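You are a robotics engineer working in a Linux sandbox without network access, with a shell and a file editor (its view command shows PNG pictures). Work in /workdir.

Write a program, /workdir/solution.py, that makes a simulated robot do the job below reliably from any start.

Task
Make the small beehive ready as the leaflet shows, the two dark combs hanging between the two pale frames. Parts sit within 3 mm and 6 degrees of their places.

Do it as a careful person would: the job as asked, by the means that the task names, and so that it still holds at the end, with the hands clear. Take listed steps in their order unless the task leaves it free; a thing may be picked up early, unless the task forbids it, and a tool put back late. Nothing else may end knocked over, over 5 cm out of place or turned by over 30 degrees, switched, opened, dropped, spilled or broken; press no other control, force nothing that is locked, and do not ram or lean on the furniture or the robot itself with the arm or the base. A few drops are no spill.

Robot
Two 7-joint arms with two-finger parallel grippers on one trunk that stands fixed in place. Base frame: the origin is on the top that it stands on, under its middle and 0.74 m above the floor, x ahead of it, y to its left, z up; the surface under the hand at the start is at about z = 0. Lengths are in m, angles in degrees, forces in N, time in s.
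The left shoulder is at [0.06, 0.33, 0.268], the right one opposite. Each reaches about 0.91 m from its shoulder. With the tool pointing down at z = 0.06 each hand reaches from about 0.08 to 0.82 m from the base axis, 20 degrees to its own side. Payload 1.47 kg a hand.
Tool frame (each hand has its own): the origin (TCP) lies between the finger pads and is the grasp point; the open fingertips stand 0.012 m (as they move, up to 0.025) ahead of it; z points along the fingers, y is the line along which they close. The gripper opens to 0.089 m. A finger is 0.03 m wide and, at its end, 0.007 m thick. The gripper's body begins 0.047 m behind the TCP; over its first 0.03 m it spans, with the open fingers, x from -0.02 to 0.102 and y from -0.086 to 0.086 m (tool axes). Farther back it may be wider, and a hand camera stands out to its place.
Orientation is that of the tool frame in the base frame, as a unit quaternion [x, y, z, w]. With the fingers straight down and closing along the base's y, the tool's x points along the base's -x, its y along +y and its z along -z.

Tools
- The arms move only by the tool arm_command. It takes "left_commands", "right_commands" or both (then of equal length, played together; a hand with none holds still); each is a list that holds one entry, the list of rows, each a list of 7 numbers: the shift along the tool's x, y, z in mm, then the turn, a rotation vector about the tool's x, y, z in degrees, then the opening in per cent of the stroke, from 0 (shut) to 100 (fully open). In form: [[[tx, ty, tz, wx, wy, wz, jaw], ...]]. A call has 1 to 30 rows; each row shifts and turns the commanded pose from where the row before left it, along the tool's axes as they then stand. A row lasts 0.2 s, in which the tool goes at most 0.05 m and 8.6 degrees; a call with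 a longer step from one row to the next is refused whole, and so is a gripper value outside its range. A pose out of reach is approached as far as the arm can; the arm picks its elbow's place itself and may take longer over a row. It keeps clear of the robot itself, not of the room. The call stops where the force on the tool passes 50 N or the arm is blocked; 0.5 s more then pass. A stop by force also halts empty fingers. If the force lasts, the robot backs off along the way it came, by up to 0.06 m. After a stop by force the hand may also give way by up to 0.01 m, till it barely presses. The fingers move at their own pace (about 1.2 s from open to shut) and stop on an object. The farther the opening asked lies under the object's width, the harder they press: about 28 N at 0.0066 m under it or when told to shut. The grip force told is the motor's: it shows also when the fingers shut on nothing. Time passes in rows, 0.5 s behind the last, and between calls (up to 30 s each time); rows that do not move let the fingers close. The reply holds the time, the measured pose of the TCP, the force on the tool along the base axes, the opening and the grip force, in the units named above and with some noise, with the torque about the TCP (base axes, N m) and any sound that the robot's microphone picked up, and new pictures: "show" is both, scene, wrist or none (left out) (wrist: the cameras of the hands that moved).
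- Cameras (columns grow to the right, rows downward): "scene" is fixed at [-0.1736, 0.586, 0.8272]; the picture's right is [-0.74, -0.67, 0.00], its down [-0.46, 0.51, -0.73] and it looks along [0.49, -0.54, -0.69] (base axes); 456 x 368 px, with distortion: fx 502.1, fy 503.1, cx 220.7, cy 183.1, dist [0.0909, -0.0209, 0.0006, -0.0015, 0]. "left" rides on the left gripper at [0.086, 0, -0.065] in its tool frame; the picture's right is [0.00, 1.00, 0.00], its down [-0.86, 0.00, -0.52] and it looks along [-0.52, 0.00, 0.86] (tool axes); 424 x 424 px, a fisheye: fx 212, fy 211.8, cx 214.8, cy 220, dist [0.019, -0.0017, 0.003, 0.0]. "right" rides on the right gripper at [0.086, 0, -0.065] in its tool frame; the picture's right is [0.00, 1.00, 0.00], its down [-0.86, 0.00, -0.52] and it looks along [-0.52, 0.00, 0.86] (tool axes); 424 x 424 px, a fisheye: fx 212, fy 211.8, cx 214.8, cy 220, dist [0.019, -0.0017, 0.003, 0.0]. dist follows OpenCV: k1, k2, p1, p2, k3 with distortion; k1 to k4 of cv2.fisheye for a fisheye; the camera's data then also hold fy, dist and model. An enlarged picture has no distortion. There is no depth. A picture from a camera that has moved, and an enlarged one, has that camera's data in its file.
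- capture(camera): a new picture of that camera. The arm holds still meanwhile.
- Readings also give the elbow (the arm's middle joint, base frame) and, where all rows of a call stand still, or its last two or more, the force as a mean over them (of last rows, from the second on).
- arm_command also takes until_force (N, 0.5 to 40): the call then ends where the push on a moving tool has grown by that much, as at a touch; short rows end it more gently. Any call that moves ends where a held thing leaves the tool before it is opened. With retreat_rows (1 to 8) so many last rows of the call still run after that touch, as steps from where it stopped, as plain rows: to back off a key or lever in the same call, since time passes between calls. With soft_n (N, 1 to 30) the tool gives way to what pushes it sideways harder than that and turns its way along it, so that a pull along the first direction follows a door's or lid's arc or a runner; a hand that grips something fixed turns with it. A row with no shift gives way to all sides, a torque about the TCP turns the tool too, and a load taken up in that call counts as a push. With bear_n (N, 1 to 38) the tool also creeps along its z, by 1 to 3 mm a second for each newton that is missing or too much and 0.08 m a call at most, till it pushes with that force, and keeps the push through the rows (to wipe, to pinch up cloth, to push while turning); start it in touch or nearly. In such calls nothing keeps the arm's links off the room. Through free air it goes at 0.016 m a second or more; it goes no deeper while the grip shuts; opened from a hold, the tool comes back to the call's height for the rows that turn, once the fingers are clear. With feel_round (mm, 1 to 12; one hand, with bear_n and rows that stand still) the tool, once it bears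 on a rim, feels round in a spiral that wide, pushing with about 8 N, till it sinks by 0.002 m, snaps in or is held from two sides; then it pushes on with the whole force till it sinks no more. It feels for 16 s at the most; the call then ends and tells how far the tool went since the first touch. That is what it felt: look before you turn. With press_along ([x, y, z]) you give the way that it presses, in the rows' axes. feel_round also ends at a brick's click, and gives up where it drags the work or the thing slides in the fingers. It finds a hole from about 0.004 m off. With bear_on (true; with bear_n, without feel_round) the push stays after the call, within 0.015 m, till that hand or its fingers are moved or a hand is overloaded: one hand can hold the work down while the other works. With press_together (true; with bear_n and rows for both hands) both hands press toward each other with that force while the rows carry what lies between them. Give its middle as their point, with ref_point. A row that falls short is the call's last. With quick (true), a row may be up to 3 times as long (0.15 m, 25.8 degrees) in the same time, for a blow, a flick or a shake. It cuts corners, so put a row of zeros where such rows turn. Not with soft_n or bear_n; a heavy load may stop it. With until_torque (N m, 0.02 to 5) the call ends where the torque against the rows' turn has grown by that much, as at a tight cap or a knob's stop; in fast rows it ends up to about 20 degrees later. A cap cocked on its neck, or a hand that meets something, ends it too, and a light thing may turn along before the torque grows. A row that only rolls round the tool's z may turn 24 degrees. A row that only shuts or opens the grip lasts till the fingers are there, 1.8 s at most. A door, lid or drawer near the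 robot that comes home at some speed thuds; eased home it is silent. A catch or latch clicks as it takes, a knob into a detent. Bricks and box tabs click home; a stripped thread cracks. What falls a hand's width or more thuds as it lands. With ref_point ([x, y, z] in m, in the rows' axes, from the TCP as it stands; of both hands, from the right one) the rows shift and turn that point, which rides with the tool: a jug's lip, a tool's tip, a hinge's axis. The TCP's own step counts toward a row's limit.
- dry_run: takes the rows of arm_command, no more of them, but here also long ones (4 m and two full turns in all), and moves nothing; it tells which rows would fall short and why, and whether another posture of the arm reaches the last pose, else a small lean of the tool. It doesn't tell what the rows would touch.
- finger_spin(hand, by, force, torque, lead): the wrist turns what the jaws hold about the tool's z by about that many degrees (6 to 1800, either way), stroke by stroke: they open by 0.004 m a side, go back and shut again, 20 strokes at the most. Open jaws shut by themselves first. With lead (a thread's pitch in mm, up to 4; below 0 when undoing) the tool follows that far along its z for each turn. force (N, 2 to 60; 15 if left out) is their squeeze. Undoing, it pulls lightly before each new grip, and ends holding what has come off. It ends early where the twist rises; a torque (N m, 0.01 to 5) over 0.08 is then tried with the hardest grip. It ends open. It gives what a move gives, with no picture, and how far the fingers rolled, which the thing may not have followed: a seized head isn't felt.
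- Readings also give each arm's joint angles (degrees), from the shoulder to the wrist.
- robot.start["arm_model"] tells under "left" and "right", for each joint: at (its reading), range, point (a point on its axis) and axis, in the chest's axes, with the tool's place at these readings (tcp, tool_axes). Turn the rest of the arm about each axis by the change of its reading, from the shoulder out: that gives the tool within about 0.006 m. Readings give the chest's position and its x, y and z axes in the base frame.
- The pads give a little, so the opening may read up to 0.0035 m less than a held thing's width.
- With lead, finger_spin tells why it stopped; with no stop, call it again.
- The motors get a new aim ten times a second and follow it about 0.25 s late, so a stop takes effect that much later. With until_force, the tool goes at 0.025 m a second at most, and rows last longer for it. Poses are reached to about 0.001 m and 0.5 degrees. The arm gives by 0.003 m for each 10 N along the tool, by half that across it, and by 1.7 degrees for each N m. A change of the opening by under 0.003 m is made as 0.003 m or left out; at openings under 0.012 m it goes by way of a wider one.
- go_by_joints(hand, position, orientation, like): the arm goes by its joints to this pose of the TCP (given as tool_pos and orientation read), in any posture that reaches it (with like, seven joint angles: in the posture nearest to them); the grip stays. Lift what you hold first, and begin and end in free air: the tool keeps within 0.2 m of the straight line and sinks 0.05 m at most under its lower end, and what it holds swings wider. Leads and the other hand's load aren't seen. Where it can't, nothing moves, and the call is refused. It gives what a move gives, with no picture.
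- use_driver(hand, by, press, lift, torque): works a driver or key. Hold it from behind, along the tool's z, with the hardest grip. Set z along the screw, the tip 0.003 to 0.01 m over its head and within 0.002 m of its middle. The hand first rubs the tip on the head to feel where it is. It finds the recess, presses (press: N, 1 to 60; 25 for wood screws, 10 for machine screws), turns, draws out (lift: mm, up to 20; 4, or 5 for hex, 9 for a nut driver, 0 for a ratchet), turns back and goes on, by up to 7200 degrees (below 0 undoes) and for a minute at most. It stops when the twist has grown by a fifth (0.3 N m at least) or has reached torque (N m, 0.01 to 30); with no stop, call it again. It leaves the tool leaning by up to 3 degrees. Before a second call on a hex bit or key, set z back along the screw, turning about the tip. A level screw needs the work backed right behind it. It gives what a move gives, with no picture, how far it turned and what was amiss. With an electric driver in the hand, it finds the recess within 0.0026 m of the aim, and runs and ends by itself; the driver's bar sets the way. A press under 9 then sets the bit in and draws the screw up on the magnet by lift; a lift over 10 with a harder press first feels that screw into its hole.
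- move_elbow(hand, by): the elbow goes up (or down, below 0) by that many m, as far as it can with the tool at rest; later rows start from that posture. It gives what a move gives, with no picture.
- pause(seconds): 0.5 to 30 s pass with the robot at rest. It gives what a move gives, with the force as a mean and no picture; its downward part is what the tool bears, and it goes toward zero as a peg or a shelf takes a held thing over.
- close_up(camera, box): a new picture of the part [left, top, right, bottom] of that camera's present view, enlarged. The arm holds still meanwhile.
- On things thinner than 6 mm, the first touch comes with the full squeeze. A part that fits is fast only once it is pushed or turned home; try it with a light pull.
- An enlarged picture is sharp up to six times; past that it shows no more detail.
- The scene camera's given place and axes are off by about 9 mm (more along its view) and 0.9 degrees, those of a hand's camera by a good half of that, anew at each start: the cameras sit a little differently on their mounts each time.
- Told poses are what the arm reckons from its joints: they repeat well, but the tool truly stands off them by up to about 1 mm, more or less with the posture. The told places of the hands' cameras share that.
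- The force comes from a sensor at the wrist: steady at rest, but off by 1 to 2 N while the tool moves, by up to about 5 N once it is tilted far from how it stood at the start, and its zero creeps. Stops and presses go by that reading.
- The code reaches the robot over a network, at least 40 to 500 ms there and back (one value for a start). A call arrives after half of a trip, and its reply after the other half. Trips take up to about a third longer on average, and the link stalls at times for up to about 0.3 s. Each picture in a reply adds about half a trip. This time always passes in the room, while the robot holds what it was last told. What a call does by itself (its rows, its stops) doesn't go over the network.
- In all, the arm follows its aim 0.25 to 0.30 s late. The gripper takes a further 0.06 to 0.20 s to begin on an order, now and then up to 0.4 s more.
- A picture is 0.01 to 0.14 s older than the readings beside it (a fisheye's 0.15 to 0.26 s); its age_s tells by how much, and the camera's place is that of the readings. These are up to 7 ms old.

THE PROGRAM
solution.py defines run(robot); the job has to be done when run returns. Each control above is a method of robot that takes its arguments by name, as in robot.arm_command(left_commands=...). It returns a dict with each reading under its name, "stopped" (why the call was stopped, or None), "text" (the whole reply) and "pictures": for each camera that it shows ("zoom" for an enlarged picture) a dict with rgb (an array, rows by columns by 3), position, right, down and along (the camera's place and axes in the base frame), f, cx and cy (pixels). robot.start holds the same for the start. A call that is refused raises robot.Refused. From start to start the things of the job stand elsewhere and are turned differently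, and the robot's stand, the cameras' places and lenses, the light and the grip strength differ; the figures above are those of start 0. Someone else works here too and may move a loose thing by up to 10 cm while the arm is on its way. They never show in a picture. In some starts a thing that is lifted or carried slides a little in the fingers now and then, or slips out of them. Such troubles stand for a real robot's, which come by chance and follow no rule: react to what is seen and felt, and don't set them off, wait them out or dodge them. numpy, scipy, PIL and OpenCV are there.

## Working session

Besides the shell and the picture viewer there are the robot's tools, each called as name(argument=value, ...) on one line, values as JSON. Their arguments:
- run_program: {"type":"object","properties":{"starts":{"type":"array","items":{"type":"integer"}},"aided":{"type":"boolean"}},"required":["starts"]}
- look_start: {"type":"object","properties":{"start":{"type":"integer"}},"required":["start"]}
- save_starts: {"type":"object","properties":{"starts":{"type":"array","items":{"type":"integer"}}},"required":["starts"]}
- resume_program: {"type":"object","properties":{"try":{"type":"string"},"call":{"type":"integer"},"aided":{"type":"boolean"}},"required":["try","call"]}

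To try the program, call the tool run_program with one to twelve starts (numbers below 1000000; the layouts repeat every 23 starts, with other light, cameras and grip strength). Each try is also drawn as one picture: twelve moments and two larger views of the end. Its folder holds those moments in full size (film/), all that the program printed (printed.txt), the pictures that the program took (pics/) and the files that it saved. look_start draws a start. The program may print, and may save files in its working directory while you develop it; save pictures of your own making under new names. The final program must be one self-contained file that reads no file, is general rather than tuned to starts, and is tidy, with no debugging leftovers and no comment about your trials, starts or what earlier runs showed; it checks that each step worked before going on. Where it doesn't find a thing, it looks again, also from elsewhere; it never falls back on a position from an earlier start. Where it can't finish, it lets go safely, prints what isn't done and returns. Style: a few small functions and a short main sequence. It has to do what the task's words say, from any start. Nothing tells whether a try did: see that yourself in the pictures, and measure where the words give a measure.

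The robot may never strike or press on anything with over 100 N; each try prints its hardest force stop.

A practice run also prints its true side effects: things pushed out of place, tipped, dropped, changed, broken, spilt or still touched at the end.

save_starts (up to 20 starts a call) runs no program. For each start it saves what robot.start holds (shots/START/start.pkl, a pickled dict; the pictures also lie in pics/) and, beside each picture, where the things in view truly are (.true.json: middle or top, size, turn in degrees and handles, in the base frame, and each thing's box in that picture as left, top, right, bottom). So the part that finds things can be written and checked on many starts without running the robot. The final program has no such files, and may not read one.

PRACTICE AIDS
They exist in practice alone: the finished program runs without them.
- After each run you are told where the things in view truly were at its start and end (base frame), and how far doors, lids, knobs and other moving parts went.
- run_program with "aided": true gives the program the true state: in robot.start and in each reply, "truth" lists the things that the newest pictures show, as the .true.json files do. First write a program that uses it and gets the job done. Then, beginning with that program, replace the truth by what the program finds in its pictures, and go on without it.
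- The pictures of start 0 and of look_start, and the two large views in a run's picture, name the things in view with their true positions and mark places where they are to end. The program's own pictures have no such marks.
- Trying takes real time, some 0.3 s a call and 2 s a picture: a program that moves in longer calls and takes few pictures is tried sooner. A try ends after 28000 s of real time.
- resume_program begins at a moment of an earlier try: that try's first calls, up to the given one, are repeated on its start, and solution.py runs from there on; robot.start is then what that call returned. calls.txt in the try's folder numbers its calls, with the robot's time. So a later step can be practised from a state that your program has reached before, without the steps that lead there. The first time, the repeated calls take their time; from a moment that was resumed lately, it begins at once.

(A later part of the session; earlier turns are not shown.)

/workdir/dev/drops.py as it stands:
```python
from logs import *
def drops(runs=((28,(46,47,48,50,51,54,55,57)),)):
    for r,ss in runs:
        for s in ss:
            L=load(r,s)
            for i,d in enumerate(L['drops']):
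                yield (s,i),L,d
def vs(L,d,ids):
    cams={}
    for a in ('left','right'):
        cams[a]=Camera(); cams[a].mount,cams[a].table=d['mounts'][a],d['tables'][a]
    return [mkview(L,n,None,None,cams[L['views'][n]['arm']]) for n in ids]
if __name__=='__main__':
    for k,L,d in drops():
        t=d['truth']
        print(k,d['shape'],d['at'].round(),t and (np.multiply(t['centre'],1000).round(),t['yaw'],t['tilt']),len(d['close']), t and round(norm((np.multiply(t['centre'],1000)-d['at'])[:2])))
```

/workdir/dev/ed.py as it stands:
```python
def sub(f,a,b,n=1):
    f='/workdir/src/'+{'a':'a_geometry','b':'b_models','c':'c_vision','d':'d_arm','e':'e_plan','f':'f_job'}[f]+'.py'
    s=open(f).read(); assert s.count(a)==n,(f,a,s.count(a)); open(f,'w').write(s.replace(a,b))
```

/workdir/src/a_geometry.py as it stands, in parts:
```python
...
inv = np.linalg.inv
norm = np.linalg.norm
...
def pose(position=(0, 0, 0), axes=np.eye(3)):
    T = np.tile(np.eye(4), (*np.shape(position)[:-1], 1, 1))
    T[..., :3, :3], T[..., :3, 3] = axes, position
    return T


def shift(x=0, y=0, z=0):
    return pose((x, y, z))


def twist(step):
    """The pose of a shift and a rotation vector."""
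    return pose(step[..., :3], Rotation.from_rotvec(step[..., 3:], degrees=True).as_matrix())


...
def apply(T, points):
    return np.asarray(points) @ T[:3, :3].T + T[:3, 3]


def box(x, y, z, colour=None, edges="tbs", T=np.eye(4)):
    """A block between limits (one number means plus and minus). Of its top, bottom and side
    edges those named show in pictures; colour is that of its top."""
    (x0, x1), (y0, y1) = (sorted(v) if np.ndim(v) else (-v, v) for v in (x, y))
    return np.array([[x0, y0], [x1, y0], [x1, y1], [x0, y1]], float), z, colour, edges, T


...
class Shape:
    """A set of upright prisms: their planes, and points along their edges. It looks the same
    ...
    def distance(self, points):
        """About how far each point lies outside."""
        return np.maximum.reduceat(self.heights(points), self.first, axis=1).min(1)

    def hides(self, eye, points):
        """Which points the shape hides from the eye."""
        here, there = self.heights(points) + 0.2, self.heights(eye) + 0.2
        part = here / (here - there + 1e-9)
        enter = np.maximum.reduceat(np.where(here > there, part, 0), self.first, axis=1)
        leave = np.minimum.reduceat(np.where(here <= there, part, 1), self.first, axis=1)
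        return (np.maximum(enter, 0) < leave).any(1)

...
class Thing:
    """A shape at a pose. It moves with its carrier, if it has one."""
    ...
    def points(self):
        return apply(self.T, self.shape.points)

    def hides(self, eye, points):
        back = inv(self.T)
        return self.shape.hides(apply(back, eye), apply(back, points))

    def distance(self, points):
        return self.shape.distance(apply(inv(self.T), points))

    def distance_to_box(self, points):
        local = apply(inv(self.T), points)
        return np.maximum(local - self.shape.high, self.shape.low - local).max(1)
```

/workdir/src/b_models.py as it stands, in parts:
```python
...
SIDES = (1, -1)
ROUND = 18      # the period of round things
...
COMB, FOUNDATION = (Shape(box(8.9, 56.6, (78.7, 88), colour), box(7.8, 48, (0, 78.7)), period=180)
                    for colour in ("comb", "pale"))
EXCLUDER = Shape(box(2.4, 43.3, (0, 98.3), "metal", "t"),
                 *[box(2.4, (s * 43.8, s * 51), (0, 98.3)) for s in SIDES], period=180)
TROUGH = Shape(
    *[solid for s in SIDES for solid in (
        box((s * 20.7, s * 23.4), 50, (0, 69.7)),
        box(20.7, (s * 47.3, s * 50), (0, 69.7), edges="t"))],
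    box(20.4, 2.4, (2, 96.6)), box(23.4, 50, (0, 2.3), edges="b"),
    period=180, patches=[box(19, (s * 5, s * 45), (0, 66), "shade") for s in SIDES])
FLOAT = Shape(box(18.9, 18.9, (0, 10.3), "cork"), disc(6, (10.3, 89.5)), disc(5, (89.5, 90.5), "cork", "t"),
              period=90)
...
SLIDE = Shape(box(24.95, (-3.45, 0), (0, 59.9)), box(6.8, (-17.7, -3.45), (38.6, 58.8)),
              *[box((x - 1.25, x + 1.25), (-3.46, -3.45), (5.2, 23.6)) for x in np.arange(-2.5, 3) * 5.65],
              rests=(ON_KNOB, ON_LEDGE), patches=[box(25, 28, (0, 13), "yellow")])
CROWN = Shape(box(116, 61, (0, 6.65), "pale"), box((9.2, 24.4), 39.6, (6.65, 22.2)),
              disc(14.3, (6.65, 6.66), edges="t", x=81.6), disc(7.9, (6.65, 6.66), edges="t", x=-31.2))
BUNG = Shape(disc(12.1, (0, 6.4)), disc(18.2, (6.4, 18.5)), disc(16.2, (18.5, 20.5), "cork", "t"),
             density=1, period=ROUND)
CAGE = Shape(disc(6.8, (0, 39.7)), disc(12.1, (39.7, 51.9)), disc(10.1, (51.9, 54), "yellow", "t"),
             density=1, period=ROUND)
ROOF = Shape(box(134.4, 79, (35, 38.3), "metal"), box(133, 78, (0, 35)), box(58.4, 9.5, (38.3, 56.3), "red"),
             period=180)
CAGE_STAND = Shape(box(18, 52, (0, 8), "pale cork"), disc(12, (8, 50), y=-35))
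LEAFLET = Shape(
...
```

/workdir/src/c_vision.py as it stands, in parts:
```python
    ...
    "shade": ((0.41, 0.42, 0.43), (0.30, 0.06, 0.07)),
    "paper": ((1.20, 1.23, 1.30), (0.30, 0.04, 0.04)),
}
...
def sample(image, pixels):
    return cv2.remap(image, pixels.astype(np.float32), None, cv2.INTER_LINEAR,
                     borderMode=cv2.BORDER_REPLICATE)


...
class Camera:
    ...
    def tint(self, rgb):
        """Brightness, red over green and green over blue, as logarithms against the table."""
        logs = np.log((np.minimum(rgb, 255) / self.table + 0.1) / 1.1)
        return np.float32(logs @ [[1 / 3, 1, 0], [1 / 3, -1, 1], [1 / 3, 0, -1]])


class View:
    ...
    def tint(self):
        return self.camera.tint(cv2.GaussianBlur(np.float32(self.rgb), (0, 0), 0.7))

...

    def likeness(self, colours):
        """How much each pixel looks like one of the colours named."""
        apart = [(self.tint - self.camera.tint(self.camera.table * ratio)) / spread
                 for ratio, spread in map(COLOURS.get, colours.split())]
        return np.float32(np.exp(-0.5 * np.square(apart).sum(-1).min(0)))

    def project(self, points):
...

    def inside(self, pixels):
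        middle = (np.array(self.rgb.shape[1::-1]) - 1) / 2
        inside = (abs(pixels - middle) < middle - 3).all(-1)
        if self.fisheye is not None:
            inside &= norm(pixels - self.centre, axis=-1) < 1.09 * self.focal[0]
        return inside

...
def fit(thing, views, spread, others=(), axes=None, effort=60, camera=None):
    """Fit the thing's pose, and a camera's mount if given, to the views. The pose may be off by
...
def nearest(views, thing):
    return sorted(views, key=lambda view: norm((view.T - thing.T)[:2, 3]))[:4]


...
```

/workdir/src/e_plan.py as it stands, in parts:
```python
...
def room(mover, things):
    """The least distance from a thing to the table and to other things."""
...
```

View /workdir/pics/a.png

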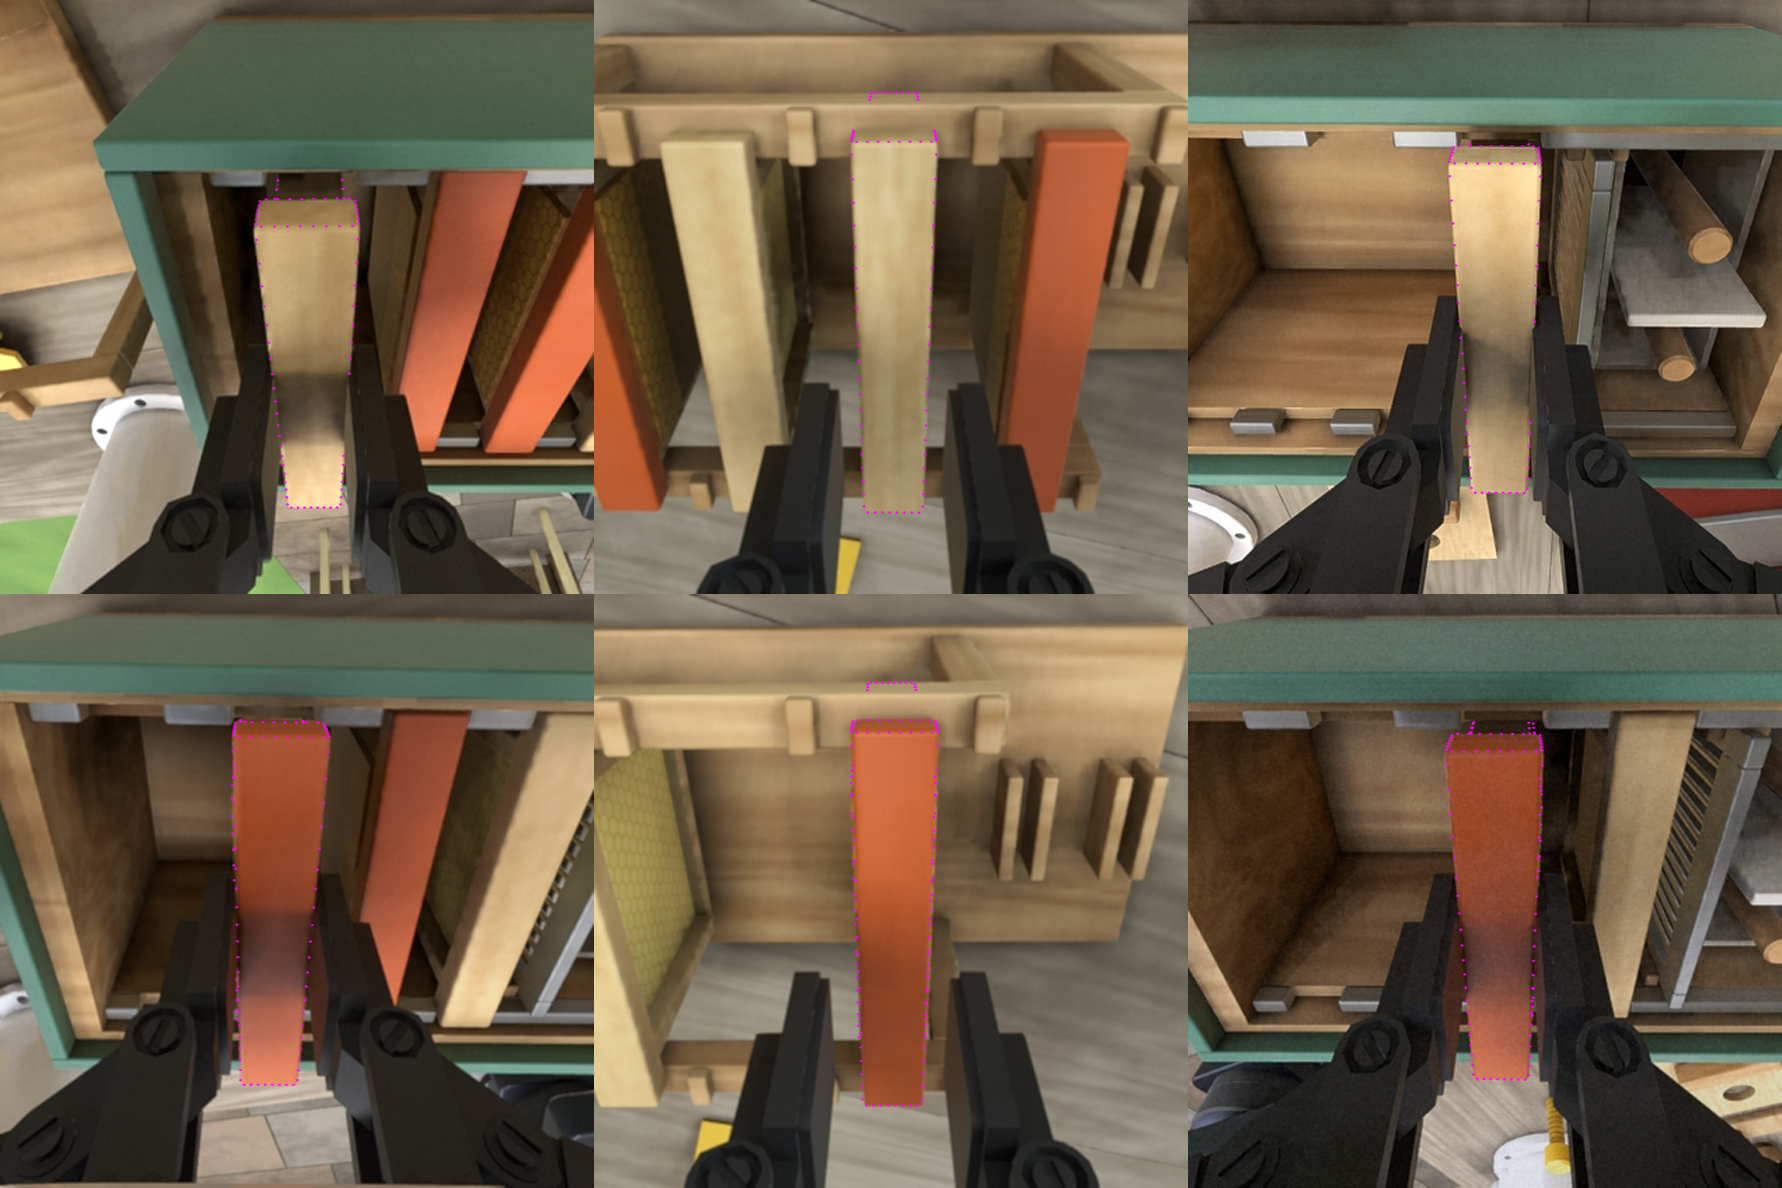

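```bash
cd /workdir; cp -r src old/src_029; cd dev; export OMP_NUM_THREADS=1; cat > /tmp/e.py <<'EOF'
from ed import sub
sub('a','''    def hides(self, eye, points):
        """Which points the shape hides from the eye."""''','''    def hides(self, eye, points):
        """How much of the way from each point to the eye lies behind the shape's front."""''')
sub('a','''        return (np.maximum(enter, 0) < leave).any(1)''','''        return (leave * (np.maximum(enter, 0) < leave)).max(1, initial=0)''')
sub('c','seen = seen[~cover.hides(eye, outside[seen])]','seen = seen[cover.hides(eye, outside[seen]) == 0]')
sub('b','''COMB, FOUNDATION = (Shape(box(8.9, 56.6, (78.7, 88), colour), box(7.8, 48, (0, 78.7)), period=180)
                    for colour in ("comb", "pale"))''','''COMB, FOUNDATION = (
    Shape(box(8.9, 56.6, (78.6, 88)), box(7.8, 41, (0, 7)), *[box(7.8, (s * 41, s * 48), (0, 78.6)) for s in SIDES],
          box(wax, 41, (7, 78.6)), period=180) for wax in (9.9, 1))''')
EOF
cat ed.py; PYTHONPATH=. python3 /tmp/e.py
cat > t_col.py <<'EOF'
from drops import *
# tint at the centre area of the fallen parts
import collections
for k,L,d in drops():
    t=d['truth']
    if not t or not d['close'] or t['tilt']<30: continue
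    V=vs(L,d,d['close']); c=np.multiply(t['centre'],1000)
    P=c+np.array([(x,y,0) for x in(-3,0,3) for y in(-3,0,3)])
    out=[]
    for v in V:
        rgb=np.median(sample(v.rgb,v.project(P[None]))[0],0); out.append((rgb/v.camera.table).round(2))
    print(k,d['shape'],*out)
EOF
python3 t_col.py
```

```text
def sub(f,a,b,n=1):
    f='/workdir/src/'+{'a':'a_geometry','b':'b_models','c':'c_vision','d':'d_arm','e':'e_plan','f':'f_job'}[f]+'.py'
    s=open(f).read(); assert s.count(a)==n,(f,a,s.count(a)); open(f,'w').write(s.replace(a,b))
(46, 0) CROWN [1.05 0.91 0.69] [0.84 0.71 0.58] [0.88 0.76 0.59]
(47, 1) BUNG [1.11 0.95 0.72] [1.24 1.07 0.82] [1.27 1.09 0.84]
(47, 7) FOUNDATION [1.03 0.93 0.58] [0.9  0.76 0.43] [1.02 0.89 0.55]
(48, 0) CROWN [1.42 1.3  1.06] [1.2  1.08 0.87] [1.49 1.42 1.2 ]
(51, 1) CAGE [1.34 1.11 0.4 ] [1.31 1.09 0.4 ] [1.29 1.07 0.41]
(51, 3) SLIDE [1.32 1.12 0.38] [1.28 1.09 0.39] [1.35 1.16 0.41]
(51, 5) TROUGH [1.42 1.5  1.59] [1.28 1.34 1.42] [1.55 1.64 1.74]
(51, 6) EXCLUDER [0.6  0.61 0.62] [0.65 0.6  0.47] [0.57 0.55 0.49]
(54, 1) BUNG [1.19 1.04 0.79] [1.13 0.98 0.74] [1.22 1.05 0.79]
(54, 2) SLIDE [1.47 1.38 0.67] [1.47 1.49 0.81] [1.47 1.54 0.78]
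(54, 3) FLOAT [1.19 0.98 0.72] [1.03 0.85 0.63] [1.26 1.07 0.85]
(55, 0) CAGE [1.51 1.38 0.64] [1.36 1.12 0.49] [1.47 1.26 0.56]
(55, 2) SLIDE [1.21 1.06 0.55] [1.17 1.03 0.53] [1.29 1.12 0.51]
(55, 4) TROUGH [1.54 1.62 1.74] [1.42 1.5  1.6 ] [1.58 1.67 1.79]
(55, 5) EXCLUDER [0.6  0.63 0.7 ] [0.67 0.67 0.67] [0.5  0.49 0.46]
(57, 1) CAGE [1.15 0.94 0.32] [1.32 1.12 0.44] [1.29 1.11 0.5 ]
(57, 3) SLIDE [1.46 1.34 0.64] [1.6  1.45 0.73] [1.55 1.4  0.68]
(57, 4) FLOAT [1.23 1.02 0.8 ] [1.26 1.06 0.83] [1.35 1.14 0.88]
(57, 8) FOUNDATION [1.35 1.31 0.91]
```

```bash
cd /workdir/dev; export OMP_NUM_THREADS=1; cat > /tmp/e.py <<'EOF'
from ed import sub
sub('c','''    def inside(self, pixels):''','''    def backdrop(self, things):
        """For each pixel, which thing it should show (0 for none, 1 for the hand) and how far away."""
        size = self.rgb.shape[1::-1]
        flat = (np.dstack(np.meshgrid(*[np.arange(1.5, n, 4) for n in size])) - self.centre) / self.focal
        off = norm(flat, axis=2, keepdims=True) + 1e-9
        angle = np.arctan(off) if self.fisheye is None else off / np.polyval([*self.fisheye[::-1], 1], off ** 2)
        far = apply(self.T, 2000 * np.dstack([flat / off * np.sin(angle), np.cos(angle)]).reshape(-1, 3))
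        hidden = np.array([np.zeros(len(far)), *[thing.hides(self.T[:3, 3], far) for thing in (self.hand, *things)]])
        return [cv2.resize(image.reshape(flat.shape[:2]), size, interpolation=cv2.INTER_NEAREST)
                for image in (np.uint8(hidden.argmax(0)), np.float32(2000 - 2000 * hidden.max(0)))]

    def inside(self, pixels):''')
sub('c','''    def likeness(self, colours):
        """How much each pixel looks like one of the colours named."""
        apart = [(self.tint - self.camera.tint(self.camera.table * ratio)) / spread
''','''    def likeness(self, colours, leeway=1):
        """How much each pixel looks like one of the colours named."""
        apart = [(self.tint - self.camera.tint(self.camera.table * ratio)) / spread / leeway
''')
sub('c','''    "paper": ((1.20''','''    "wax": ((1.15, 1.05, 0.66), (0.25, 0.08, 0.10)),
    "brood": ((0.62, 0.42, 0.30), (0.30, 0.12, 0.12)),
    "white": ((1.45, 1.52, 1.62), (0.18, 0.04, 0.04)),
    "paper": ((1.20''')
EOF
PYTHONPATH=. python3 /tmp/e.py
cat > ../src/c_vision2.py <<'EOF'

LOOKS = {COMB: "comb wax brood", FOUNDATION: "pale cork wax", EXCLUDER: "metal", TROUGH: "white", FLOAT: "cork",
         SLIDE: "yellow", CROWN: "pale cork", BUNG: "cork", CAGE: "yellow", ROOF: "metal red"}


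def evidence(colours, views, known, points):
    """How much the views speak for a thing of these colours at each point, given what is known to lie behind."""
    total = 0
    for view in views:
        behind, depth = view.backdrop(known)
        like = view.likeness(colours, (1.6, 1.3, 1.3))
        usual = ((np.bincount(behind.flat, like.flat) + 30) / (np.bincount(behind.flat) + 600)).clip(0.02, 0.7)[behind]
        odds = np.float32(like * np.log(0.7 / usual) + (1 - like) * np.log(0.3 / (1 - usual)))
        pixels = view.project(points)
        seen = view.inside(pixels) & (norm(points - view.T[:3, 3], axis=-1) < sample(depth, pixels) + 5)
        total = total + seen * sample(odds, pixels)
    flat = points.reshape(-1, 3)
    taken = flat[:, 2] < -2
    for thing in known:
        near = thing.distance_to_box(flat) < 0
        taken[near] |= thing.distance(flat[near]) < -1.5
    return np.where(taken.reshape(total.shape), -3, total / len(views))


def imagine(shape, views, known, centre, reach):
    """Poses of any kind, within reach of centre, that agree with the colours seen; each with its score."""
    random = np.random.default_rng(0)
    pitch = reach / 40
    low, high = np.maximum(centre - reach, (-999, -999, -2 * pitch)), np.minimum(centre + reach, (999, 999, 220))
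    grid = np.stack(np.meshgrid(*map(np.arange, low, high, [pitch] * 3), indexing="ij"), -1)
    volume = evidence(LOOKS[shape], views, known, grid.reshape(-1, *grid.shape[2:])).reshape(grid.shape[:3])
    skin = random.uniform(shape.low, shape.high, (20000, 3))
    skin = skin[abs(shape.distance(skin) + 1.5) < 1][:80]

    def score(poses):
        cells = (skin @ poses[..., :3, :3].swapaxes(-1, -2) + poses[..., None, :3, 3] - low) / pitch
        return volume[tuple(np.moveaxis(np.rint(cells).astype(int).clip(0, np.array(volume.shape) - 1), -1, 0))].mean(-1)

    odds = np.maximum(volume, 1e-3).ravel() ** 3
    places = grid.reshape(-1, 3)[random.choice(len(odds), 60000, p=odds / odds.sum())]
    poses = pose(places, Rotation.random(len(places), random).as_matrix()) @ pose(-random.choice(skin, len(places)))
    poses = poses[np.argsort(-score(poses))[:400]]
    for scale in np.geomspace(20, 2, 14):
        steps = random.normal(0, scale, (20, len(poses), 6)) * np.repeat((shape.radius / 150, 1), 3)
        steps[0] = 0
        tries = poses @ shift(*shape.middle) @ twist(steps.reshape(-1, 6)).reshape(*steps.shape[:2], 4, 4) @ shift(*-shape.middle)
        poses = tries[score(tries).argmax(0), np.arange(len(poses))]
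    best = []
    for T in poses[np.argsort(-score(poses))]:
        if len(best) < 16 and all(unlike(shape, T, other) > shape.radius / 5 for other in best):
            best.append(T)
    return score, best


def unlike(shape, A, B):
    """How far a shape at A stands out of the same at B."""
    return shape.distance(apply(inv(B) @ A, shape.points[::5])).max()


def hunt(thing, views, known, centre, reach):
    """Look for a thing that may lie in any way, on anything. Gives the share of its edges met."""
    score, poses = imagine(thing.shape, views, known, centre, reach)
    found = []
    for thing.T in poses:
        first = score(thing.T)
        share = fit(thing, nearest(views, thing), np.repeat((4, 300 / thing.shape.radius), 3), known, effort=40)
        found.append((np.nan_to_num(share), score(thing.T), first, room(thing, known), thing.T))
    return found
EOF
cat > t_hunt.py <<'EOF'
from drops import *
import time
def others(d): return [Thing(n,globals()[s],T) for n,s,T in d['others'] if s]
if __name__=='__main__':
  res={}; half=int(sys.argv[1])
  for n,(k,L,d) in enumerate(drops()):
    t=d['truth']
    if not t or len(d['close'])<1 or n%2!=half: continue
    c=np.multiply(t['centre'],1000); V=vs(L,d,d['close']); th=Thing(d['name'],globals()[d['shape']]); t0=time.time()
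    F=hunt(th,V,others(d),c+[10,-8,5],th.shape.radius+40); res[k]=F
    print(k,d['shape'],t['tilt'],'%.0fs'%(time.time()-t0),end=' | ')
    for i in np.argsort([-f[0]*max(f[1],.01)**.5 for f in F])[:3]:
        f=F[i]; print('#%d sh %.2f col %.2f room %.0f d %.0f tilt %.0f'%(i,f[0],f[1],f[3],norm(apply(f[4],th.shape.middle)-c),np.degrees(np.arccos(f[4][2,2]))),end=' | ')
    print(flush=True)
  pickle.dump(res,open('/tmp/hunt%d.pkl'%half,'wb'))
EOF
(python3 t_hunt.py 0 > /tmp/h0.txt 2>&1 &); python3 t_hunt.py 1 > /tmp/h1.txt 2>&1; sleep 15; cat /tmp/h0.txt /tmp/h1.txt | sort | sed 's/room/r/g; s/tilt/t/g; s/col/c/g'
```

```text
(46, 0) CROWN 34 6s | #3 sh 0.47 c 0.86 r -1 d 1 t 34 | #0 sh 0.40 c 0.87 r -3 d 11 t 32 | #10 sh 0.37 c 0.87 r -9 d 21 t 144 | 
(47, 1) BUNG 180 5s | #9 sh 0.64 c 2.12 r -8 d 3 t 30 | #7 sh 0.64 c 1.85 r -8 d 3 t 29 | #5 sh 0.60 c 2.05 r -7 d 3 t 32 | 
(47, 3) FLOAT 0 5s | #9 sh 0.75 c 2.05 r -0 d 0 t 0 | #4 sh 0.74 c 2.06 r 0 d 0 t 0 | #1 sh 0.73 c 2.06 r 0 d 0 t 0 | 
(47, 4) TROUGH 0 6s | #0 sh 0.58 c 0.14 r -18 d 248 t 82 | #8 sh 0.56 c 0.15 r -18 d 242 t 78 | #2 sh 0.59 c 0.11 r -18 d 230 t 78 | 
(47, 5) EXCLUDER 0 4s | #0 sh 0.65 c 0.24 r -1 d 8 t 1 | #8 sh 0.58 c 0.13 r -38 d 184 t 116 | #3 sh 0.35 c 0.16 r -40 d 173 t 32 | 
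(47, 6) COMB 0 6s | #7 sh 0.42 c 0.36 r -5 d 18 t 96 | #3 sh 0.35 c 0.27 r -6 d 169 t 20 | #12 sh 0.42 c 0.18 r -5 d 37 t 104 | 
(47, 7) FOUNDATION 89 6s | #14 sh 0.30 c 0.41 r -6 d 48 t 15 | #2 sh 0.31 c 0.36 r -6 d 62 t 67 | #0 sh 0.29 c 0.40 r -0 d 61 t 80 | 
(48, 0) CROWN 173 5s | #6 sh 0.93 c 0.87 r -3 d 1 t 173 | #9 sh 0.95 c 0.82 r -3 d 1 t 173 | #2 sh 0.74 c 0.85 r 1 d 16 t 7 | 
(50, 0) CROWN 0 6s | #7 sh 0.40 c 1.03 r 17 d 88 t 90 | #14 sh 0.33 c 0.94 r -22 d 98 t 90 | #3 sh 0.36 c 0.69 r 19 d 74 t 90 | 
(51, 0) ROOF 0 5s | #11 sh 0.83 c 0.77 r -15 d 16 t 180 | #0 sh 0.77 c 0.83 r -1 d 1 t 1 | #1 sh 0.77 c 0.80 r -2 d 1 t 1 | 
(51, 1) CAGE 82 5s | #2 sh 0.60 c 1.22 r -2 d 1 t 89 | #0 sh 0.59 c 1.22 r -3 d 2 t 88 | #1 sh 0.58 c 1.24 r -2 d 2 t 84 | 
(51, 3) SLIDE 71 6s | #4 sh 0.43 c 0.98 r -0 d 30 t 169 | #7 sh 0.38 c 1.11 r 6 d 35 t 170 | #0 sh 0.37 c 0.93 r 2 d 32 t 11 | 
(51, 4) FLOAT 0 3s | #15 sh 0.35 c 2.01 r 30 d 177 t 90 | #7 sh 0.27 c 1.49 r 30 d 186 t 70 | #5 sh 0.26 c 1.50 r 30 d 186 t 68 | 
(51, 5) TROUGH 90 6s | #7 sh 0.67 c 1.09 r 1 d 2 t 90 | #0 sh 0.66 c 1.09 r 1 d 2 t 90 | #12 sh 0.58 c 1.03 r -1 d 4 t 94 | 
(51, 6) EXCLUDER 90 5s | #1 sh 0.57 c 0.59 r -3 d 56 t 85 | #15 sh 0.51 c 0.69 r -4 d 57 t 159 | #5 sh 0.49 c 0.67 r -3 d 51 t 83 | 
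(54, 1) BUNG 180 5s | #15 sh 0.75 c 0.22 r -3 d 0 t 175 | #7 sh 0.53 c 0.43 r -3 d 4 t 148 | #9 sh 0.53 c 0.33 r -3 d 3 t 144 | 
(54, 2) SLIDE 90 5s | #3 sh 0.43 c 1.73 r -1 d 22 t 8 | #1 sh 0.40 c 1.74 r -3 d 21 t 11 | #9 sh 0.42 c 1.55 r -7 d 20 t 13 | 
(54, 3) FLOAT 100 5s | #0 sh 0.71 c 2.24 r -1 d 2 t 102 | #2 sh 0.70 c 2.22 r 0 d 2 t 101 | #7 sh 0.71 c 2.12 r 2 d 2 t 99 | 
(54, 4) TROUGH 0 6s | #10 sh 0.10 c 0.06 r -6 d 131 t 153 | #8 sh 0.22 c -0.03 r 2 d 58 t 62 | #5 sh 0.08 c 0.06 r 10 d 135 t 3 | 
(54, 5) EXCLUDER 5 5s | #7 sh 0.40 c 0.34 r -0 d 33 t 156 | #9 sh 0.39 c 0.25 r 11 d 37 t 88 | #1 sh 0.36 c 0.29 r -2 d 35 t 138 | 
(54, 6) COMB 0 6s | #0 sh 0.52 c 0.32 r -3 d 9 t 16 | #2 sh 0.41 c 0.39 r -6 d 13 t 73 | #6 sh 0.42 c 0.32 r -3 d 18 t 64 | 
(54, 7) FOUNDATION 0 6s | #2 sh 0.50 c 0.60 r 2 d 33 t 99 | #0 sh 0.48 c 0.65 r 1 d 32 t 110 | #6 sh 0.47 c 0.55 r 0 d 31 t 88 | 
(55, 0) CAGE 72 4s | #8 sh 0.52 c 1.34 r -5 d 10 t 45 | #5 sh 0.52 c 1.34 r -5 d 10 t 44 | #14 sh 0.52 c 1.20 r -5 d 9 t 45 | 
(55, 1) BUNG 0 5s | #8 sh 0.60 c 2.91 r -3 d 1 t 14 | #14 sh 0.52 c 2.88 r -1 d 4 t 25 | #1 sh 0.50 c 3.00 r -1 d 5 t 45 | 
(55, 2) SLIDE 90 5s | #3 sh 0.50 c 1.49 r -7 d 21 t 164 | #8 sh 0.43 c 1.82 r -5 d 17 t 161 | #5 sh 0.45 c 1.67 r -5 d 19 t 5 | 
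(55, 3) FLOAT 0 5s | #0 sh 0.71 c 1.77 r 0 d 1 t 0 | #14 sh 0.71 c 1.76 r 0 d 1 t 0 | #9 sh 0.71 c 1.75 r 0 d 1 t 0 | 
(55, 4) TROUGH 90 5s | #3 sh 0.32 c 1.36 r 0 d 33 t 106 | #2 sh 0.31 c 1.41 r 2 d 32 t 93 | #0 sh 0.30 c 1.09 r -12 d 32 t 103 | 
(55, 5) EXCLUDER 90 4s | #1 sh 0.41 c 0.48 r -4 d 48 t 87 | #11 sh 0.40 c 0.33 r -20 d 47 t 71 | #7 sh 0.38 c 0.36 r 8 d 48 t 161 | 
(55, 6) COMB 0 5s | #9 sh 0.57 c 0.29 r -5 d 11 t 8 | #0 sh 0.47 c 0.33 r -5 d 24 t 73 | #7 sh 0.46 c 0.33 r -4 d 12 t 73 | 
(55, 7) FOUNDATION 0 4s | #11 sh 0.65 c 0.73 r -3 d 18 t 66 | #9 sh 0.69 c 0.64 r -1 d 19 t 107 | #13 sh 0.63 c 0.66 r -4 d 11 t 30 | 
(57, 0) ROOF 2 5s | #1 sh 0.80 c 0.76 r -14 d 16 t 179 | #0 sh 0.80 c 0.75 r -14 d 16 t 179 | #5 sh 0.48 c 0.68 r -8 d 3 t 170 | 
(57, 1) CAGE 82 5s | #0 sh 0.65 c 1.51 r -1 d 1 t 86 | #12 sh 0.65 c 1.47 r -1 d 1 t 86 | #4 sh 0.63 c 1.54 r -2 d 1 t 86 | 
(57, 2) BUNG 0 5s | #15 sh 0.56 c 2.54 r -1 d 1 t 10 | #9 sh 0.50 c 2.64 r -1 d 5 t 44 | #2 sh 0.48 c 2.69 r -1 d 8 t 132 | 
(57, 3) SLIDE 71 5s | #13 sh 0.24 c 2.43 r -1 d 21 t 15 | #0 sh 0.23 c 2.28 r -5 d 24 t 165 | #14 sh 0.21 c 2.35 r -4 d 27 t 164 | 
(57, 4) FLOAT 100 5s | #7 sh 0.76 c 2.47 r -0 d 2 t 101 | #2 sh 0.75 c 2.48 r -0 d 2 t 101 | #0 sh 0.75 c 2.46 r -1 d 2 t 101 | 
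(57, 5) TROUGH 0 5s | #9 sh 0.52 c 0.08 r 30 d 263 t 149 | #3 sh 0.48 c 0.08 r 30 d 249 t 146 | #1 sh 0.43 c 0.09 r 30 d 243 t 127 | 
(57, 7) COMB 0 5s | #8 sh 0.58 c 0.41 r -6 d 14 t 18 | #3 sh 0.55 c 0.42 r -6 d 21 t 99 | #0 sh 0.51 c 0.40 r -6 d 19 t 98 | 
```

```bash
cd /workdir/dev; export OMP_NUM_THREADS=1; cat > ../src/c_vision2.py <<'EOF'

LOOKS = {COMB: "comb wax brood", FOUNDATION: "pale cork wax", EXCLUDER: "metal", TROUGH: "white paper", FLOAT: "cork",
         SLIDE: "yellow", CROWN: "pale cork", BUNG: "cork", CAGE: "yellow", ROOF: "metal red"}
PAR = dict(edge=8, starts=100000, keep=600, tries=16, n=14, blur=(4, 1.5), flat=0.6, top=8)


def resting(shape):
    """The turns with which a shape can lie on a flat surface."""
    hull = ConvexHull(shape.points - shape.middle)
    return np.array([Rotation.align_vectors([(0, 0, -1)], [normal])[0].as_matrix() for normal in hull.equations[:, :3]]), \
        norm(np.cross(*np.diff(hull.points[hull.simplices], axis=1).swapaxes(0, 1)), axis=1)


class Evidence:
    """What views say of a thing that may lie in any way, on anything, within reach of a centre."""

    def __init__(self, shape, views, known, centre, reach):
        self.shape, self.views, self.random, self.pitch = shape, views, np.random.default_rng(0), reach / 40
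        self.low = np.maximum(centre - reach, (-999, -999, -2 * self.pitch))
        ranges = map(np.arange, self.low, np.minimum(centre + reach, (999, 999, 220)), [self.pitch] * 3)
        self.grid = np.stack(np.meshgrid(*ranges, indexing="ij"), -1)
        points, total, self.depths = self.grid.reshape(-1, *self.grid.shape[2:]), 0, []
        for view in views:
            behind, depth = view.backdrop(known)
            like = view.likeness(LOOKS[shape], (1.6, 1.3, 1.3))
            usual = ((np.bincount(behind.flat, like.flat) + 30) / (np.bincount(behind.flat) + 600)).clip(0.05, 0.7)[behind]
            odds = np.float32(like * np.log(0.7 / usual) + (1 - like) * np.log(0.3 / (1 - usual)))
            pixels = view.project(points)
            seen = view.inside(pixels) & (norm(points - view.T[:3, 3], axis=-1) < sample(depth, pixels) + 5)
            total = total + seen * sample(odds, pixels) / len(views)
            self.depths.append(depth)
        points, total = points.reshape(-1, 3), total.ravel()
        total[points[:, 2] < -3] = -3
        for thing in known:
            near = np.flatnonzero(thing.distance_to_box(points) < 0)
            total[near[thing.distance(points[near]) < -2]] = -3
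        self.volume = total.reshape(self.grid.shape[:3])
        skin = self.random.uniform(shape.low, shape.high, (20000, 3))
        self.skin = skin[abs(shape.distance(skin) + 1.5) < 1][:80]
        self.rim = self.random.permutation(np.flatnonzero(shape.shown & (shape.distance(
            shape.points + 0.3 * (shape.left + shape.right)) > 0)))[:300 if shape.period == ROUND or shape is FLOAT else 150]

    def colours(self, poses):
        cells = np.rint((spread_out(poses, self.skin) - self.low) / self.pitch).astype(int)
        return self.volume.flat[np.ravel_multi_index(np.moveaxis(cells, -1, 0), self.volume.shape, "clip")].mean(-1)

    def edges(self, poses, blur):
        shape, rim, total = self.shape, self.rim, 0
        points, ahead = (spread_out(poses, p) for p in (shape.points[rim], (shape.points + shape.ways)[rim]))
        sharp = (shape.left * shape.right).sum(1)[rim] < 0.5
        for view, depth in zip(self.views, self.depths):
            eyes = inv(poses)[:, :3] @ view.T[:, 3]
            left, right = (eyes @ n[rim].T > (shape.points * n)[rim].sum(1) for n in (shape.left, shape.right))
            which, _ = used = np.nonzero(np.where(sharp, left | right, left != right))
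            pixels = view.project(points[used])
            along = view.project(ahead[used]) - pixels
            kinds = np.rint(np.arctan2(along[:, 0], -along[:, 1]) * 8 / np.pi).astype(int) % 8
            columns, rows = np.rint(pixels).astype(int).clip(0, np.array(depth.shape[::-1]) - 1).T
            seen = view.inside(pixels) & (norm(points[used] - view.T[:3, 3], axis=1) < depth[rows, columns] + 5)
            total = total + np.bincount(which, seen * view.surprise(blur)[rows, columns, kinds], len(poses))
        return total / len(self.views) / len(rim)

    def score(self, poses, blur):
        return self.colours(poses) + PAR['edge'] * self.edges(poses, blur)

    def best(self):
        random, shape, count = self.random, self.shape, PAR['starts']
        odds = np.maximum(self.volume, 1e-3).ravel() ** 2
        places = self.grid.reshape(-1, 3)[random.choice(len(odds), count, p=odds / odds.sum())]
        rests, areas = resting(shape)
        flat = Rotation.from_euler("z", random.uniform(0, 7, (count, 1))).as_matrix() @ random.choice(rests, count, p=areas / areas.sum())
        turns = np.where(random.random((count, 1, 1)) < PAR['flat'], flat, Rotation.random(count, random).as_matrix())
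        poses = pose(places, turns) @ pose(-random.choice(self.skin, count))
        poses[:, 2, 3] -= np.minimum(spread_out(poses, shape.points[ConvexHull(shape.points).vertices])[..., 2].min(1), 0)
        poses = poses[np.argsort(-self.colours(poses))[:count // 5]]
        poses = poses[np.argsort(-self.score(poses, PAR['blur'][0]))[:PAR['keep']]]
        for scale in np.geomspace(12, 1.5, PAR['n']):
            steps = random.normal(0, scale, (PAR['tries'], len(poses), 6)) * np.repeat((shape.radius / 100, 1), 3)
            steps[::2, :, 2:5], steps[0] = 0, 0
            middles = pose(poses[:, :3] @ np.r_[shape.middle, 1])
            tries = middles @ twist(steps.reshape(-1, 6)).reshape(len(steps), -1, 4, 4) @ inv(middles) @ poses
            scores = self.score(tries.reshape(-1, 4, 4), PAR['blur'][scale < 4]).reshape(len(steps), -1)
            poses = tries[scores.argmax(0), np.arange(len(poses))][np.argsort(-scores.max(0))[:int(0.85 * len(poses))]]
        best = []
        for T in poses:
            if len(best) < PAR['top'] and all(unlike(shape, T, other) > shape.radius / 12 for other in best):
                best.append(T)
        return best


def spread_out(poses, points):
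    return points @ poses[:, :3, :3].swapaxes(1, 2) + poses[:, None, :3, 3]


def unlike(shape, A, B):
    """How far a shape at A stands out of the same at B."""
    return shape.distance(apply(inv(B) @ A, shape.points[::5])).max()


def hunt(thing, views, known, centre, reach):
    """Look for a thing that may lie in any way, on anything. Gives the share of its edges met."""
    evidence = Evidence(thing.shape, views, known, centre, reach)
    found = []
    for thing.T in evidence.best():
        first = evidence.score(thing.T[None], 1)[0]
        share = fit(thing, nearest(views, thing), np.repeat((2, 150 / thing.shape.radius), 3), known, effort=40)
        found.append((np.nan_to_num(share), evidence.colours(thing.T[None])[0], evidence.edges(thing.T[None], 1)[0], room(thing, known), thing.T))
    return found
EOF
cat > /tmp/e.py <<'EOF'
from ed import sub
sub('a','from scipy.spatial.transform','from scipy.spatial import ConvexHull\nfrom scipy.spatial.transform')
sub('c','''    def likeness(self''','''    @lru_cache(maxsize=24)
    def surprise(self, blur):
        """How much nearer each pixel is to an edge of each direction than is usual round there."""
        soft = np.minimum(cv2.GaussianBlur(self.ridges, (0, 0), blur) * 2.5 * blur, 1)
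        return soft - cv2.GaussianBlur(soft, (0, 0), 20) - 0.05

    def likeness(self''')
EOF
PYTHONPATH=. python3 /tmp/e.py
cat > t_hunt.py <<'EOF'
from drops import *
import time
def others(d): return [Thing(n,globals()[s],T) for n,s,T in d['others'] if s]
def total(f): return f[1]+PAR['edge']*f[2]
if __name__=='__main__':
  res={}; half=int(sys.argv[1]); PAR.update(eval('dict(%s)'%' '.join(sys.argv[2:])))
  for n,(k,L,d) in enumerate(drops()):
    t=d['truth']
    if not t or len(d['close'])<2 or n%2!=half: continue
    c=np.multiply(t['centre'],1000); V=vs(L,d,d['close']); th=Thing(d['name'],globals()[d['shape']]); t0=time.time()
    F=hunt(th,V,others(d),c+[10,-8,5],th.shape.radius+40); res[k]=F=sorted(F,key=lambda f:-total(f))
    def err(f): return norm(apply(f[4],th.shape.middle)-c),np.degrees(np.arccos(f[4][2,2]))
    ok=[i for i,f in enumerate(F) if err(f)[0]<4 and abs(err(f)[1]-t['tilt'])<9]
    print('ok ' if ok[:1]==[0] else 'BAD',*k,d['shape'][:5],t['tilt'],'%.0fs'%(time.time()-t0),end=' | ')
    for i in sorted({0,*ok[:1]}):
        f=F[i]; print('#%d sh %.2f c %.2f e %.2f r %.0f d %.0f t %.0f'%(i,*f[:4],*err(f)),end=' | ')
    print(flush=True)
  pickle.dump(res,open('/tmp/hunt%d.pkl'%half,'wb'))
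EOF
cat > two <<'EOF'
#!/bin/bash
export OMP_NUM_THREADS=1
s=$1; shift
python3 $s 0 "$@" > /tmp/h0.txt 2>&1 &
python3 $s 1 "$@" > /tmp/h1.txt 2>&1; wait; cat /tmp/h0.txt /tmp/h1.txt | sort
EOF
chmod +x two; ./two t_hunt.py
```

```text
                                                 ~~~~~~~~~~~^^^^^^^^^^^
                                                 ~~~~~~~~~~~^^^^^^^^^^^
                   ~~~~~~~~~~~~~^^
                   ~~~~~~~~~~~~~^^
    F=hunt(th,V,others(d),c+[10,-8,5],th.shape.radius+40); res[k]=F=sorted(F,key=lambda f:-total(f))
    F=hunt(th,V,others(d),c+[10,-8,5],th.shape.radius+40); res[k]=F=sorted(F,key=lambda f:-total(f))
    for thing.T in evidence.best():
    for thing.T in evidence.best():
    scores = self.score(tries.reshape(-1, 4, 4), PAR['blur'][scale < 4]).reshape(len(steps), -1)
    scores = self.score(tries.reshape(-1, 4, 4), PAR['blur'][scale < 4]).reshape(len(steps), -1)
  File "/workdir/dev/t_hunt.py", line 11, in <module>
  File "/workdir/dev/t_hunt.py", line 11, in <module>
  File "/workdir/src/c_vision2.py", line 104, in hunt
  File "/workdir/src/c_vision2.py", line 104, in hunt
  File "/workdir/src/c_vision2.py", line 82, in best
  File "/workdir/src/c_vision2.py", line 82, in best
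Traceback (most recent call last):
Traceback (most recent call last):
TypeError: tuple indices must be integers or slices, not numpy.bool
TypeError: tuple indices must be integers or slices, not numpy.bool
```

```bash
cd /workdir/dev; sed -i "s/PAR\['blur'\]\[scale < 4\]/PAR['blur'][int(scale < 4)]/" ../src/c_vision2.py; ./two t_hunt.py
```

```text
BAD 47 4 TROUG 0 11s | #0 sh 0.41 c 0.03 e 0.14 r -18 d 138 t 62 | 
BAD 48 0 CROWN 173 9s | #0 sh 0.75 c 0.85 e 0.34 r 1 d 16 t 7 | #7 sh 0.95 c 0.78 e 0.23 r 1 d 1 t 173 | 
BAD 51 3 SLIDE 71 12s | #0 sh 0.28 c 1.20 e 0.20 r -7 d 40 t 37 | 
BAD 54 4 TROUG 0 11s | #0 sh 0.28 c 0.27 e 0.11 r -14 d 146 t 69 | 
BAD 54 7 FOUND 0 12s | #0 sh 0.58 c 0.48 e 0.17 r -2 d 8 t 7 | #2 sh 0.68 c 0.44 e 0.16 r -1 d 1 t 2 | 
BAD 55 0 CAGE 72 11s | #0 sh 0.52 c 1.21 e 0.10 r -4 d 10 t 44 | 
BAD 55 6 COMB 0 9s | #0 sh 0.67 c 0.22 e 0.17 r -1 d 5 t 5 | #1 sh 0.70 c 0.21 e 0.17 r -2 d 2 t 2 | 
BAD 55 7 FOUND 0 6s | #0 sh 0.82 c 0.63 e 0.13 r 0 d 8 t 7 | #1 sh 0.91 c 0.58 e 0.13 r -2 d 1 t 3 | 
BAD 57 3 SLIDE 71 9s | #0 sh 0.30 c 1.05 e 0.24 r 1 d 47 t 35 | 
BAD 57 6 EXCLU 0 17s | #0 sh 0.71 c 0.21 e 0.26 r -2 d 4 t 5 | 
BAD 57 7 COMB 0 9s | #0 sh 0.61 c 0.39 e 0.18 r -2 d 8 t 11 | #2 sh 0.62 c 0.45 e 0.17 r 1 d 4 t 3 | 
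ok  46 0 CROWN 34 12s | #0 sh 0.83 c 0.79 e 0.40 r -1 d 1 t 34 | 
ok  47 1 BUNG 180 12s | #0 sh 0.78 c 2.05 e 0.29 r -3 d 2 t 178 | 
ok  47 3 FLOAT 0 9s | #0 sh 0.74 c 1.58 e 0.21 r 0 d 0 t 0 | 
ok  47 5 EXCLU 0 10s | #0 sh 0.77 c 0.12 e 0.27 r -1 d 1 t 1 | 
ok  47 6 COMB 0 11s | #0 sh 0.69 c 0.27 e 0.18 r 1 d 1 t 1 | 
ok  47 7 FOUND 89 10s | #0 sh 0.74 c 0.13 e 0.29 r -4 d 2 t 89 | 
ok  50 0 CROWN 0 11s | #0 sh 0.89 c 0.56 e 0.43 r 0 d 1 t 0 | 
ok  51 0 ROOF 0 8s | #0 sh 0.76 c 0.83 e 0.24 r -1 d 1 t 0 | 
ok  51 1 CAGE 82 11s | #0 sh 0.59 c 1.25 e 0.14 r -3 d 2 t 89 | 
ok  51 5 TROUG 90 11s | #0 sh 0.67 c 0.44 e 0.26 r 1 d 2 t 90 | 
ok  51 6 EXCLU 90 11s | #0 sh 0.78 c 0.04 e 0.29 r -1 d 1 t 90 | 
ok  54 1 BUNG 180 12s | #0 sh 0.76 c 0.44 e 0.28 r -3 d 1 t 179 | 
ok  54 2 SLIDE 90 11s | #0 sh 0.83 c 1.32 e 0.43 r -0 d 2 t 92 | 
ok  54 3 FLOAT 100 8s | #0 sh 0.70 c 1.84 e 0.14 r 0 d 1 t 100 | 
ok  54 5 EXCLU 5 11s | #0 sh 0.74 c -0.04 e 0.30 r -1 d 1 t 5 | 
ok  54 6 COMB 0 10s | #0 sh 0.58 c 0.25 e 0.17 r -4 d 4 t 4 | 
ok  55 1 BUNG 0 14s | #0 sh 0.61 c 2.31 e 0.23 r 1 d 2 t 3 | 
ok  55 2 SLIDE 90 10s | #0 sh 0.76 c 1.73 e 0.37 r -2 d 1 t 94 | 
ok  55 3 FLOAT 0 10s | #0 sh 0.71 c 1.51 e 0.19 r 0 d 1 t 0 | 
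ok  55 4 TROUG 90 8s | #0 sh 0.74 c 0.49 e 0.30 r 0 d 1 t 90 | 
ok  55 5 EXCLU 90 8s | #0 sh 0.80 c 0.24 e 0.33 r -1 d 1 t 89 | 
ok  57 0 ROOF 2 7s | #0 sh 0.81 c 0.74 e 0.26 r -1 d 1 t 1 | 
ok  57 1 CAGE 82 10s | #0 sh 0.65 c 1.54 e 0.15 r -2 d 2 t 85 | 
ok  57 2 BUNG 0 16s | #0 sh 0.60 c 2.00 e 0.21 r 2 d 4 t 5 | 
ok  57 4 FLOAT 100 15s | #0 sh 0.75 c 1.87 e 0.14 r -1 d 2 t 101 | 
ok  57 5 TROUG 0 9s | #0 sh 0.80 c -0.12 e 0.26 r 1 d 1 t 1 | 
```

```bash
cd /workdir/dev; cat > /tmp/e.py <<'EOF'
from ed import sub
sub('b','(-3.46, -3.45), (5.2, 23.6))','(-3.46, 0.01), (5.2, 23.6))')
EOF
PYTHONPATH=. python3 /tmp/e.py
python3 - <<'EOF'
f='/workdir/src/c_vision2.py'; s=open(f).read()
s=s.replace('TROUGH: "white paper"','TROUGH: "white paper shade"').replace("flat=0.6,","flat=0.6, p=0.55, floor=0.1, views=5,")
s=s.replace(".clip(0.05, 0.7)",".clip(0.05, PAR['p'])").replace("np.log(0.7 / usual)","np.log(PAR['p'] / usual)").replace("np.log(0.3 / (1","np.log((1 - PAR['p']) / (1")
s=s.replace("np.maximum(self.volume, 1e-3).ravel() ** 2","np.maximum(self.volume + PAR['floor'], 1e-3).ravel() ** 2")
open(f,'w').write(s)
f='t_hunt.py'; s=open(f).read()
s=s.replace("def total(f): return f[1]+PAR['edge']*f[2]","def total(f): return f[1]+PAR.get('w',4)*f[2]+PAR.get('ws',4)*f[0]-.1*max(0,-f[3]-3)-.05*max(0,f[3]-3)")
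s=s.replace("    F=hunt(th,V,others(d),c+[10,-8,5],th.shape.radius+40);","""    if PAR.get('wide'):
        V=sorted(vs(L,d,d['survey']),key=lambda v:norm((v.T[:3,3]-d['at'])[:2]))[:PAR['views']]; F=hunt(th,V,others(d),d['at']*(1,1,.3),PAR['wide'])
    else: F=hunt(th,V,others(d),c+[10,-8,5],th.shape.radius+40)
   """).replace("len(d['close'])<2 or","len(d['close'])<2 and not PAR.get('wide') or")
s=s.replace("if err(f)[0]<4 and abs(err(f)[1]-t['tilt'])<9]","if (err(f)[0]<4.5 and abs(err(f)[1]-t['tilt'])<9 if not PAR.get('wide') else err(f)[0]<25)]")
s=s.replace("    for i in sorted({0,*ok[:1]}):","    for i in sorted({0,*ok[:1]}) if ok[:1]!=[0] or PAR.get('all') else ():")
open(f,'w').write(s)
EOF
./two t_hunt.py | awk '/^ok/{printf "%s ",$2"_"$3; next}{print}'; echo; ./two t_hunt.py wide=230 all=1 2>&1 | tail -3;  ./two t_hunt.py wide=230,all=1
```

```text
BAD 51 3 SLIDE 71 9s | #0 sh 0.26 c 1.35 e 0.14 r -1 d 34 t 21 | 
BAD 55 0 CAGE 72 11s | #0 sh 0.52 c 1.27 e 0.10 r -5 d 10 t 45 | 
BAD 57 3 SLIDE 71 10s | #0 sh 0.35 c 1.46 e 0.21 r -2 d 34 t 40 | 
46_0 47_1 47_3 47_4 47_5 47_6 47_7 48_0 50_0 51_0 51_1 51_5 51_6 54_1 54_2 54_3 54_4 54_5 54_6 54_7 55_1 55_2 55_3 55_4 55_5 55_6 55_7 57_0 57_1 57_2 57_4 57_5 57_6 57_7 
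SyntaxError: invalid syntax. Perhaps you forgot a comma?
Traceback (most recent call last):
Traceback (most recent call last):
Still running in the background as job /tmp/bash_jobs.1000/ca1b5203953a (pid 9025).
```

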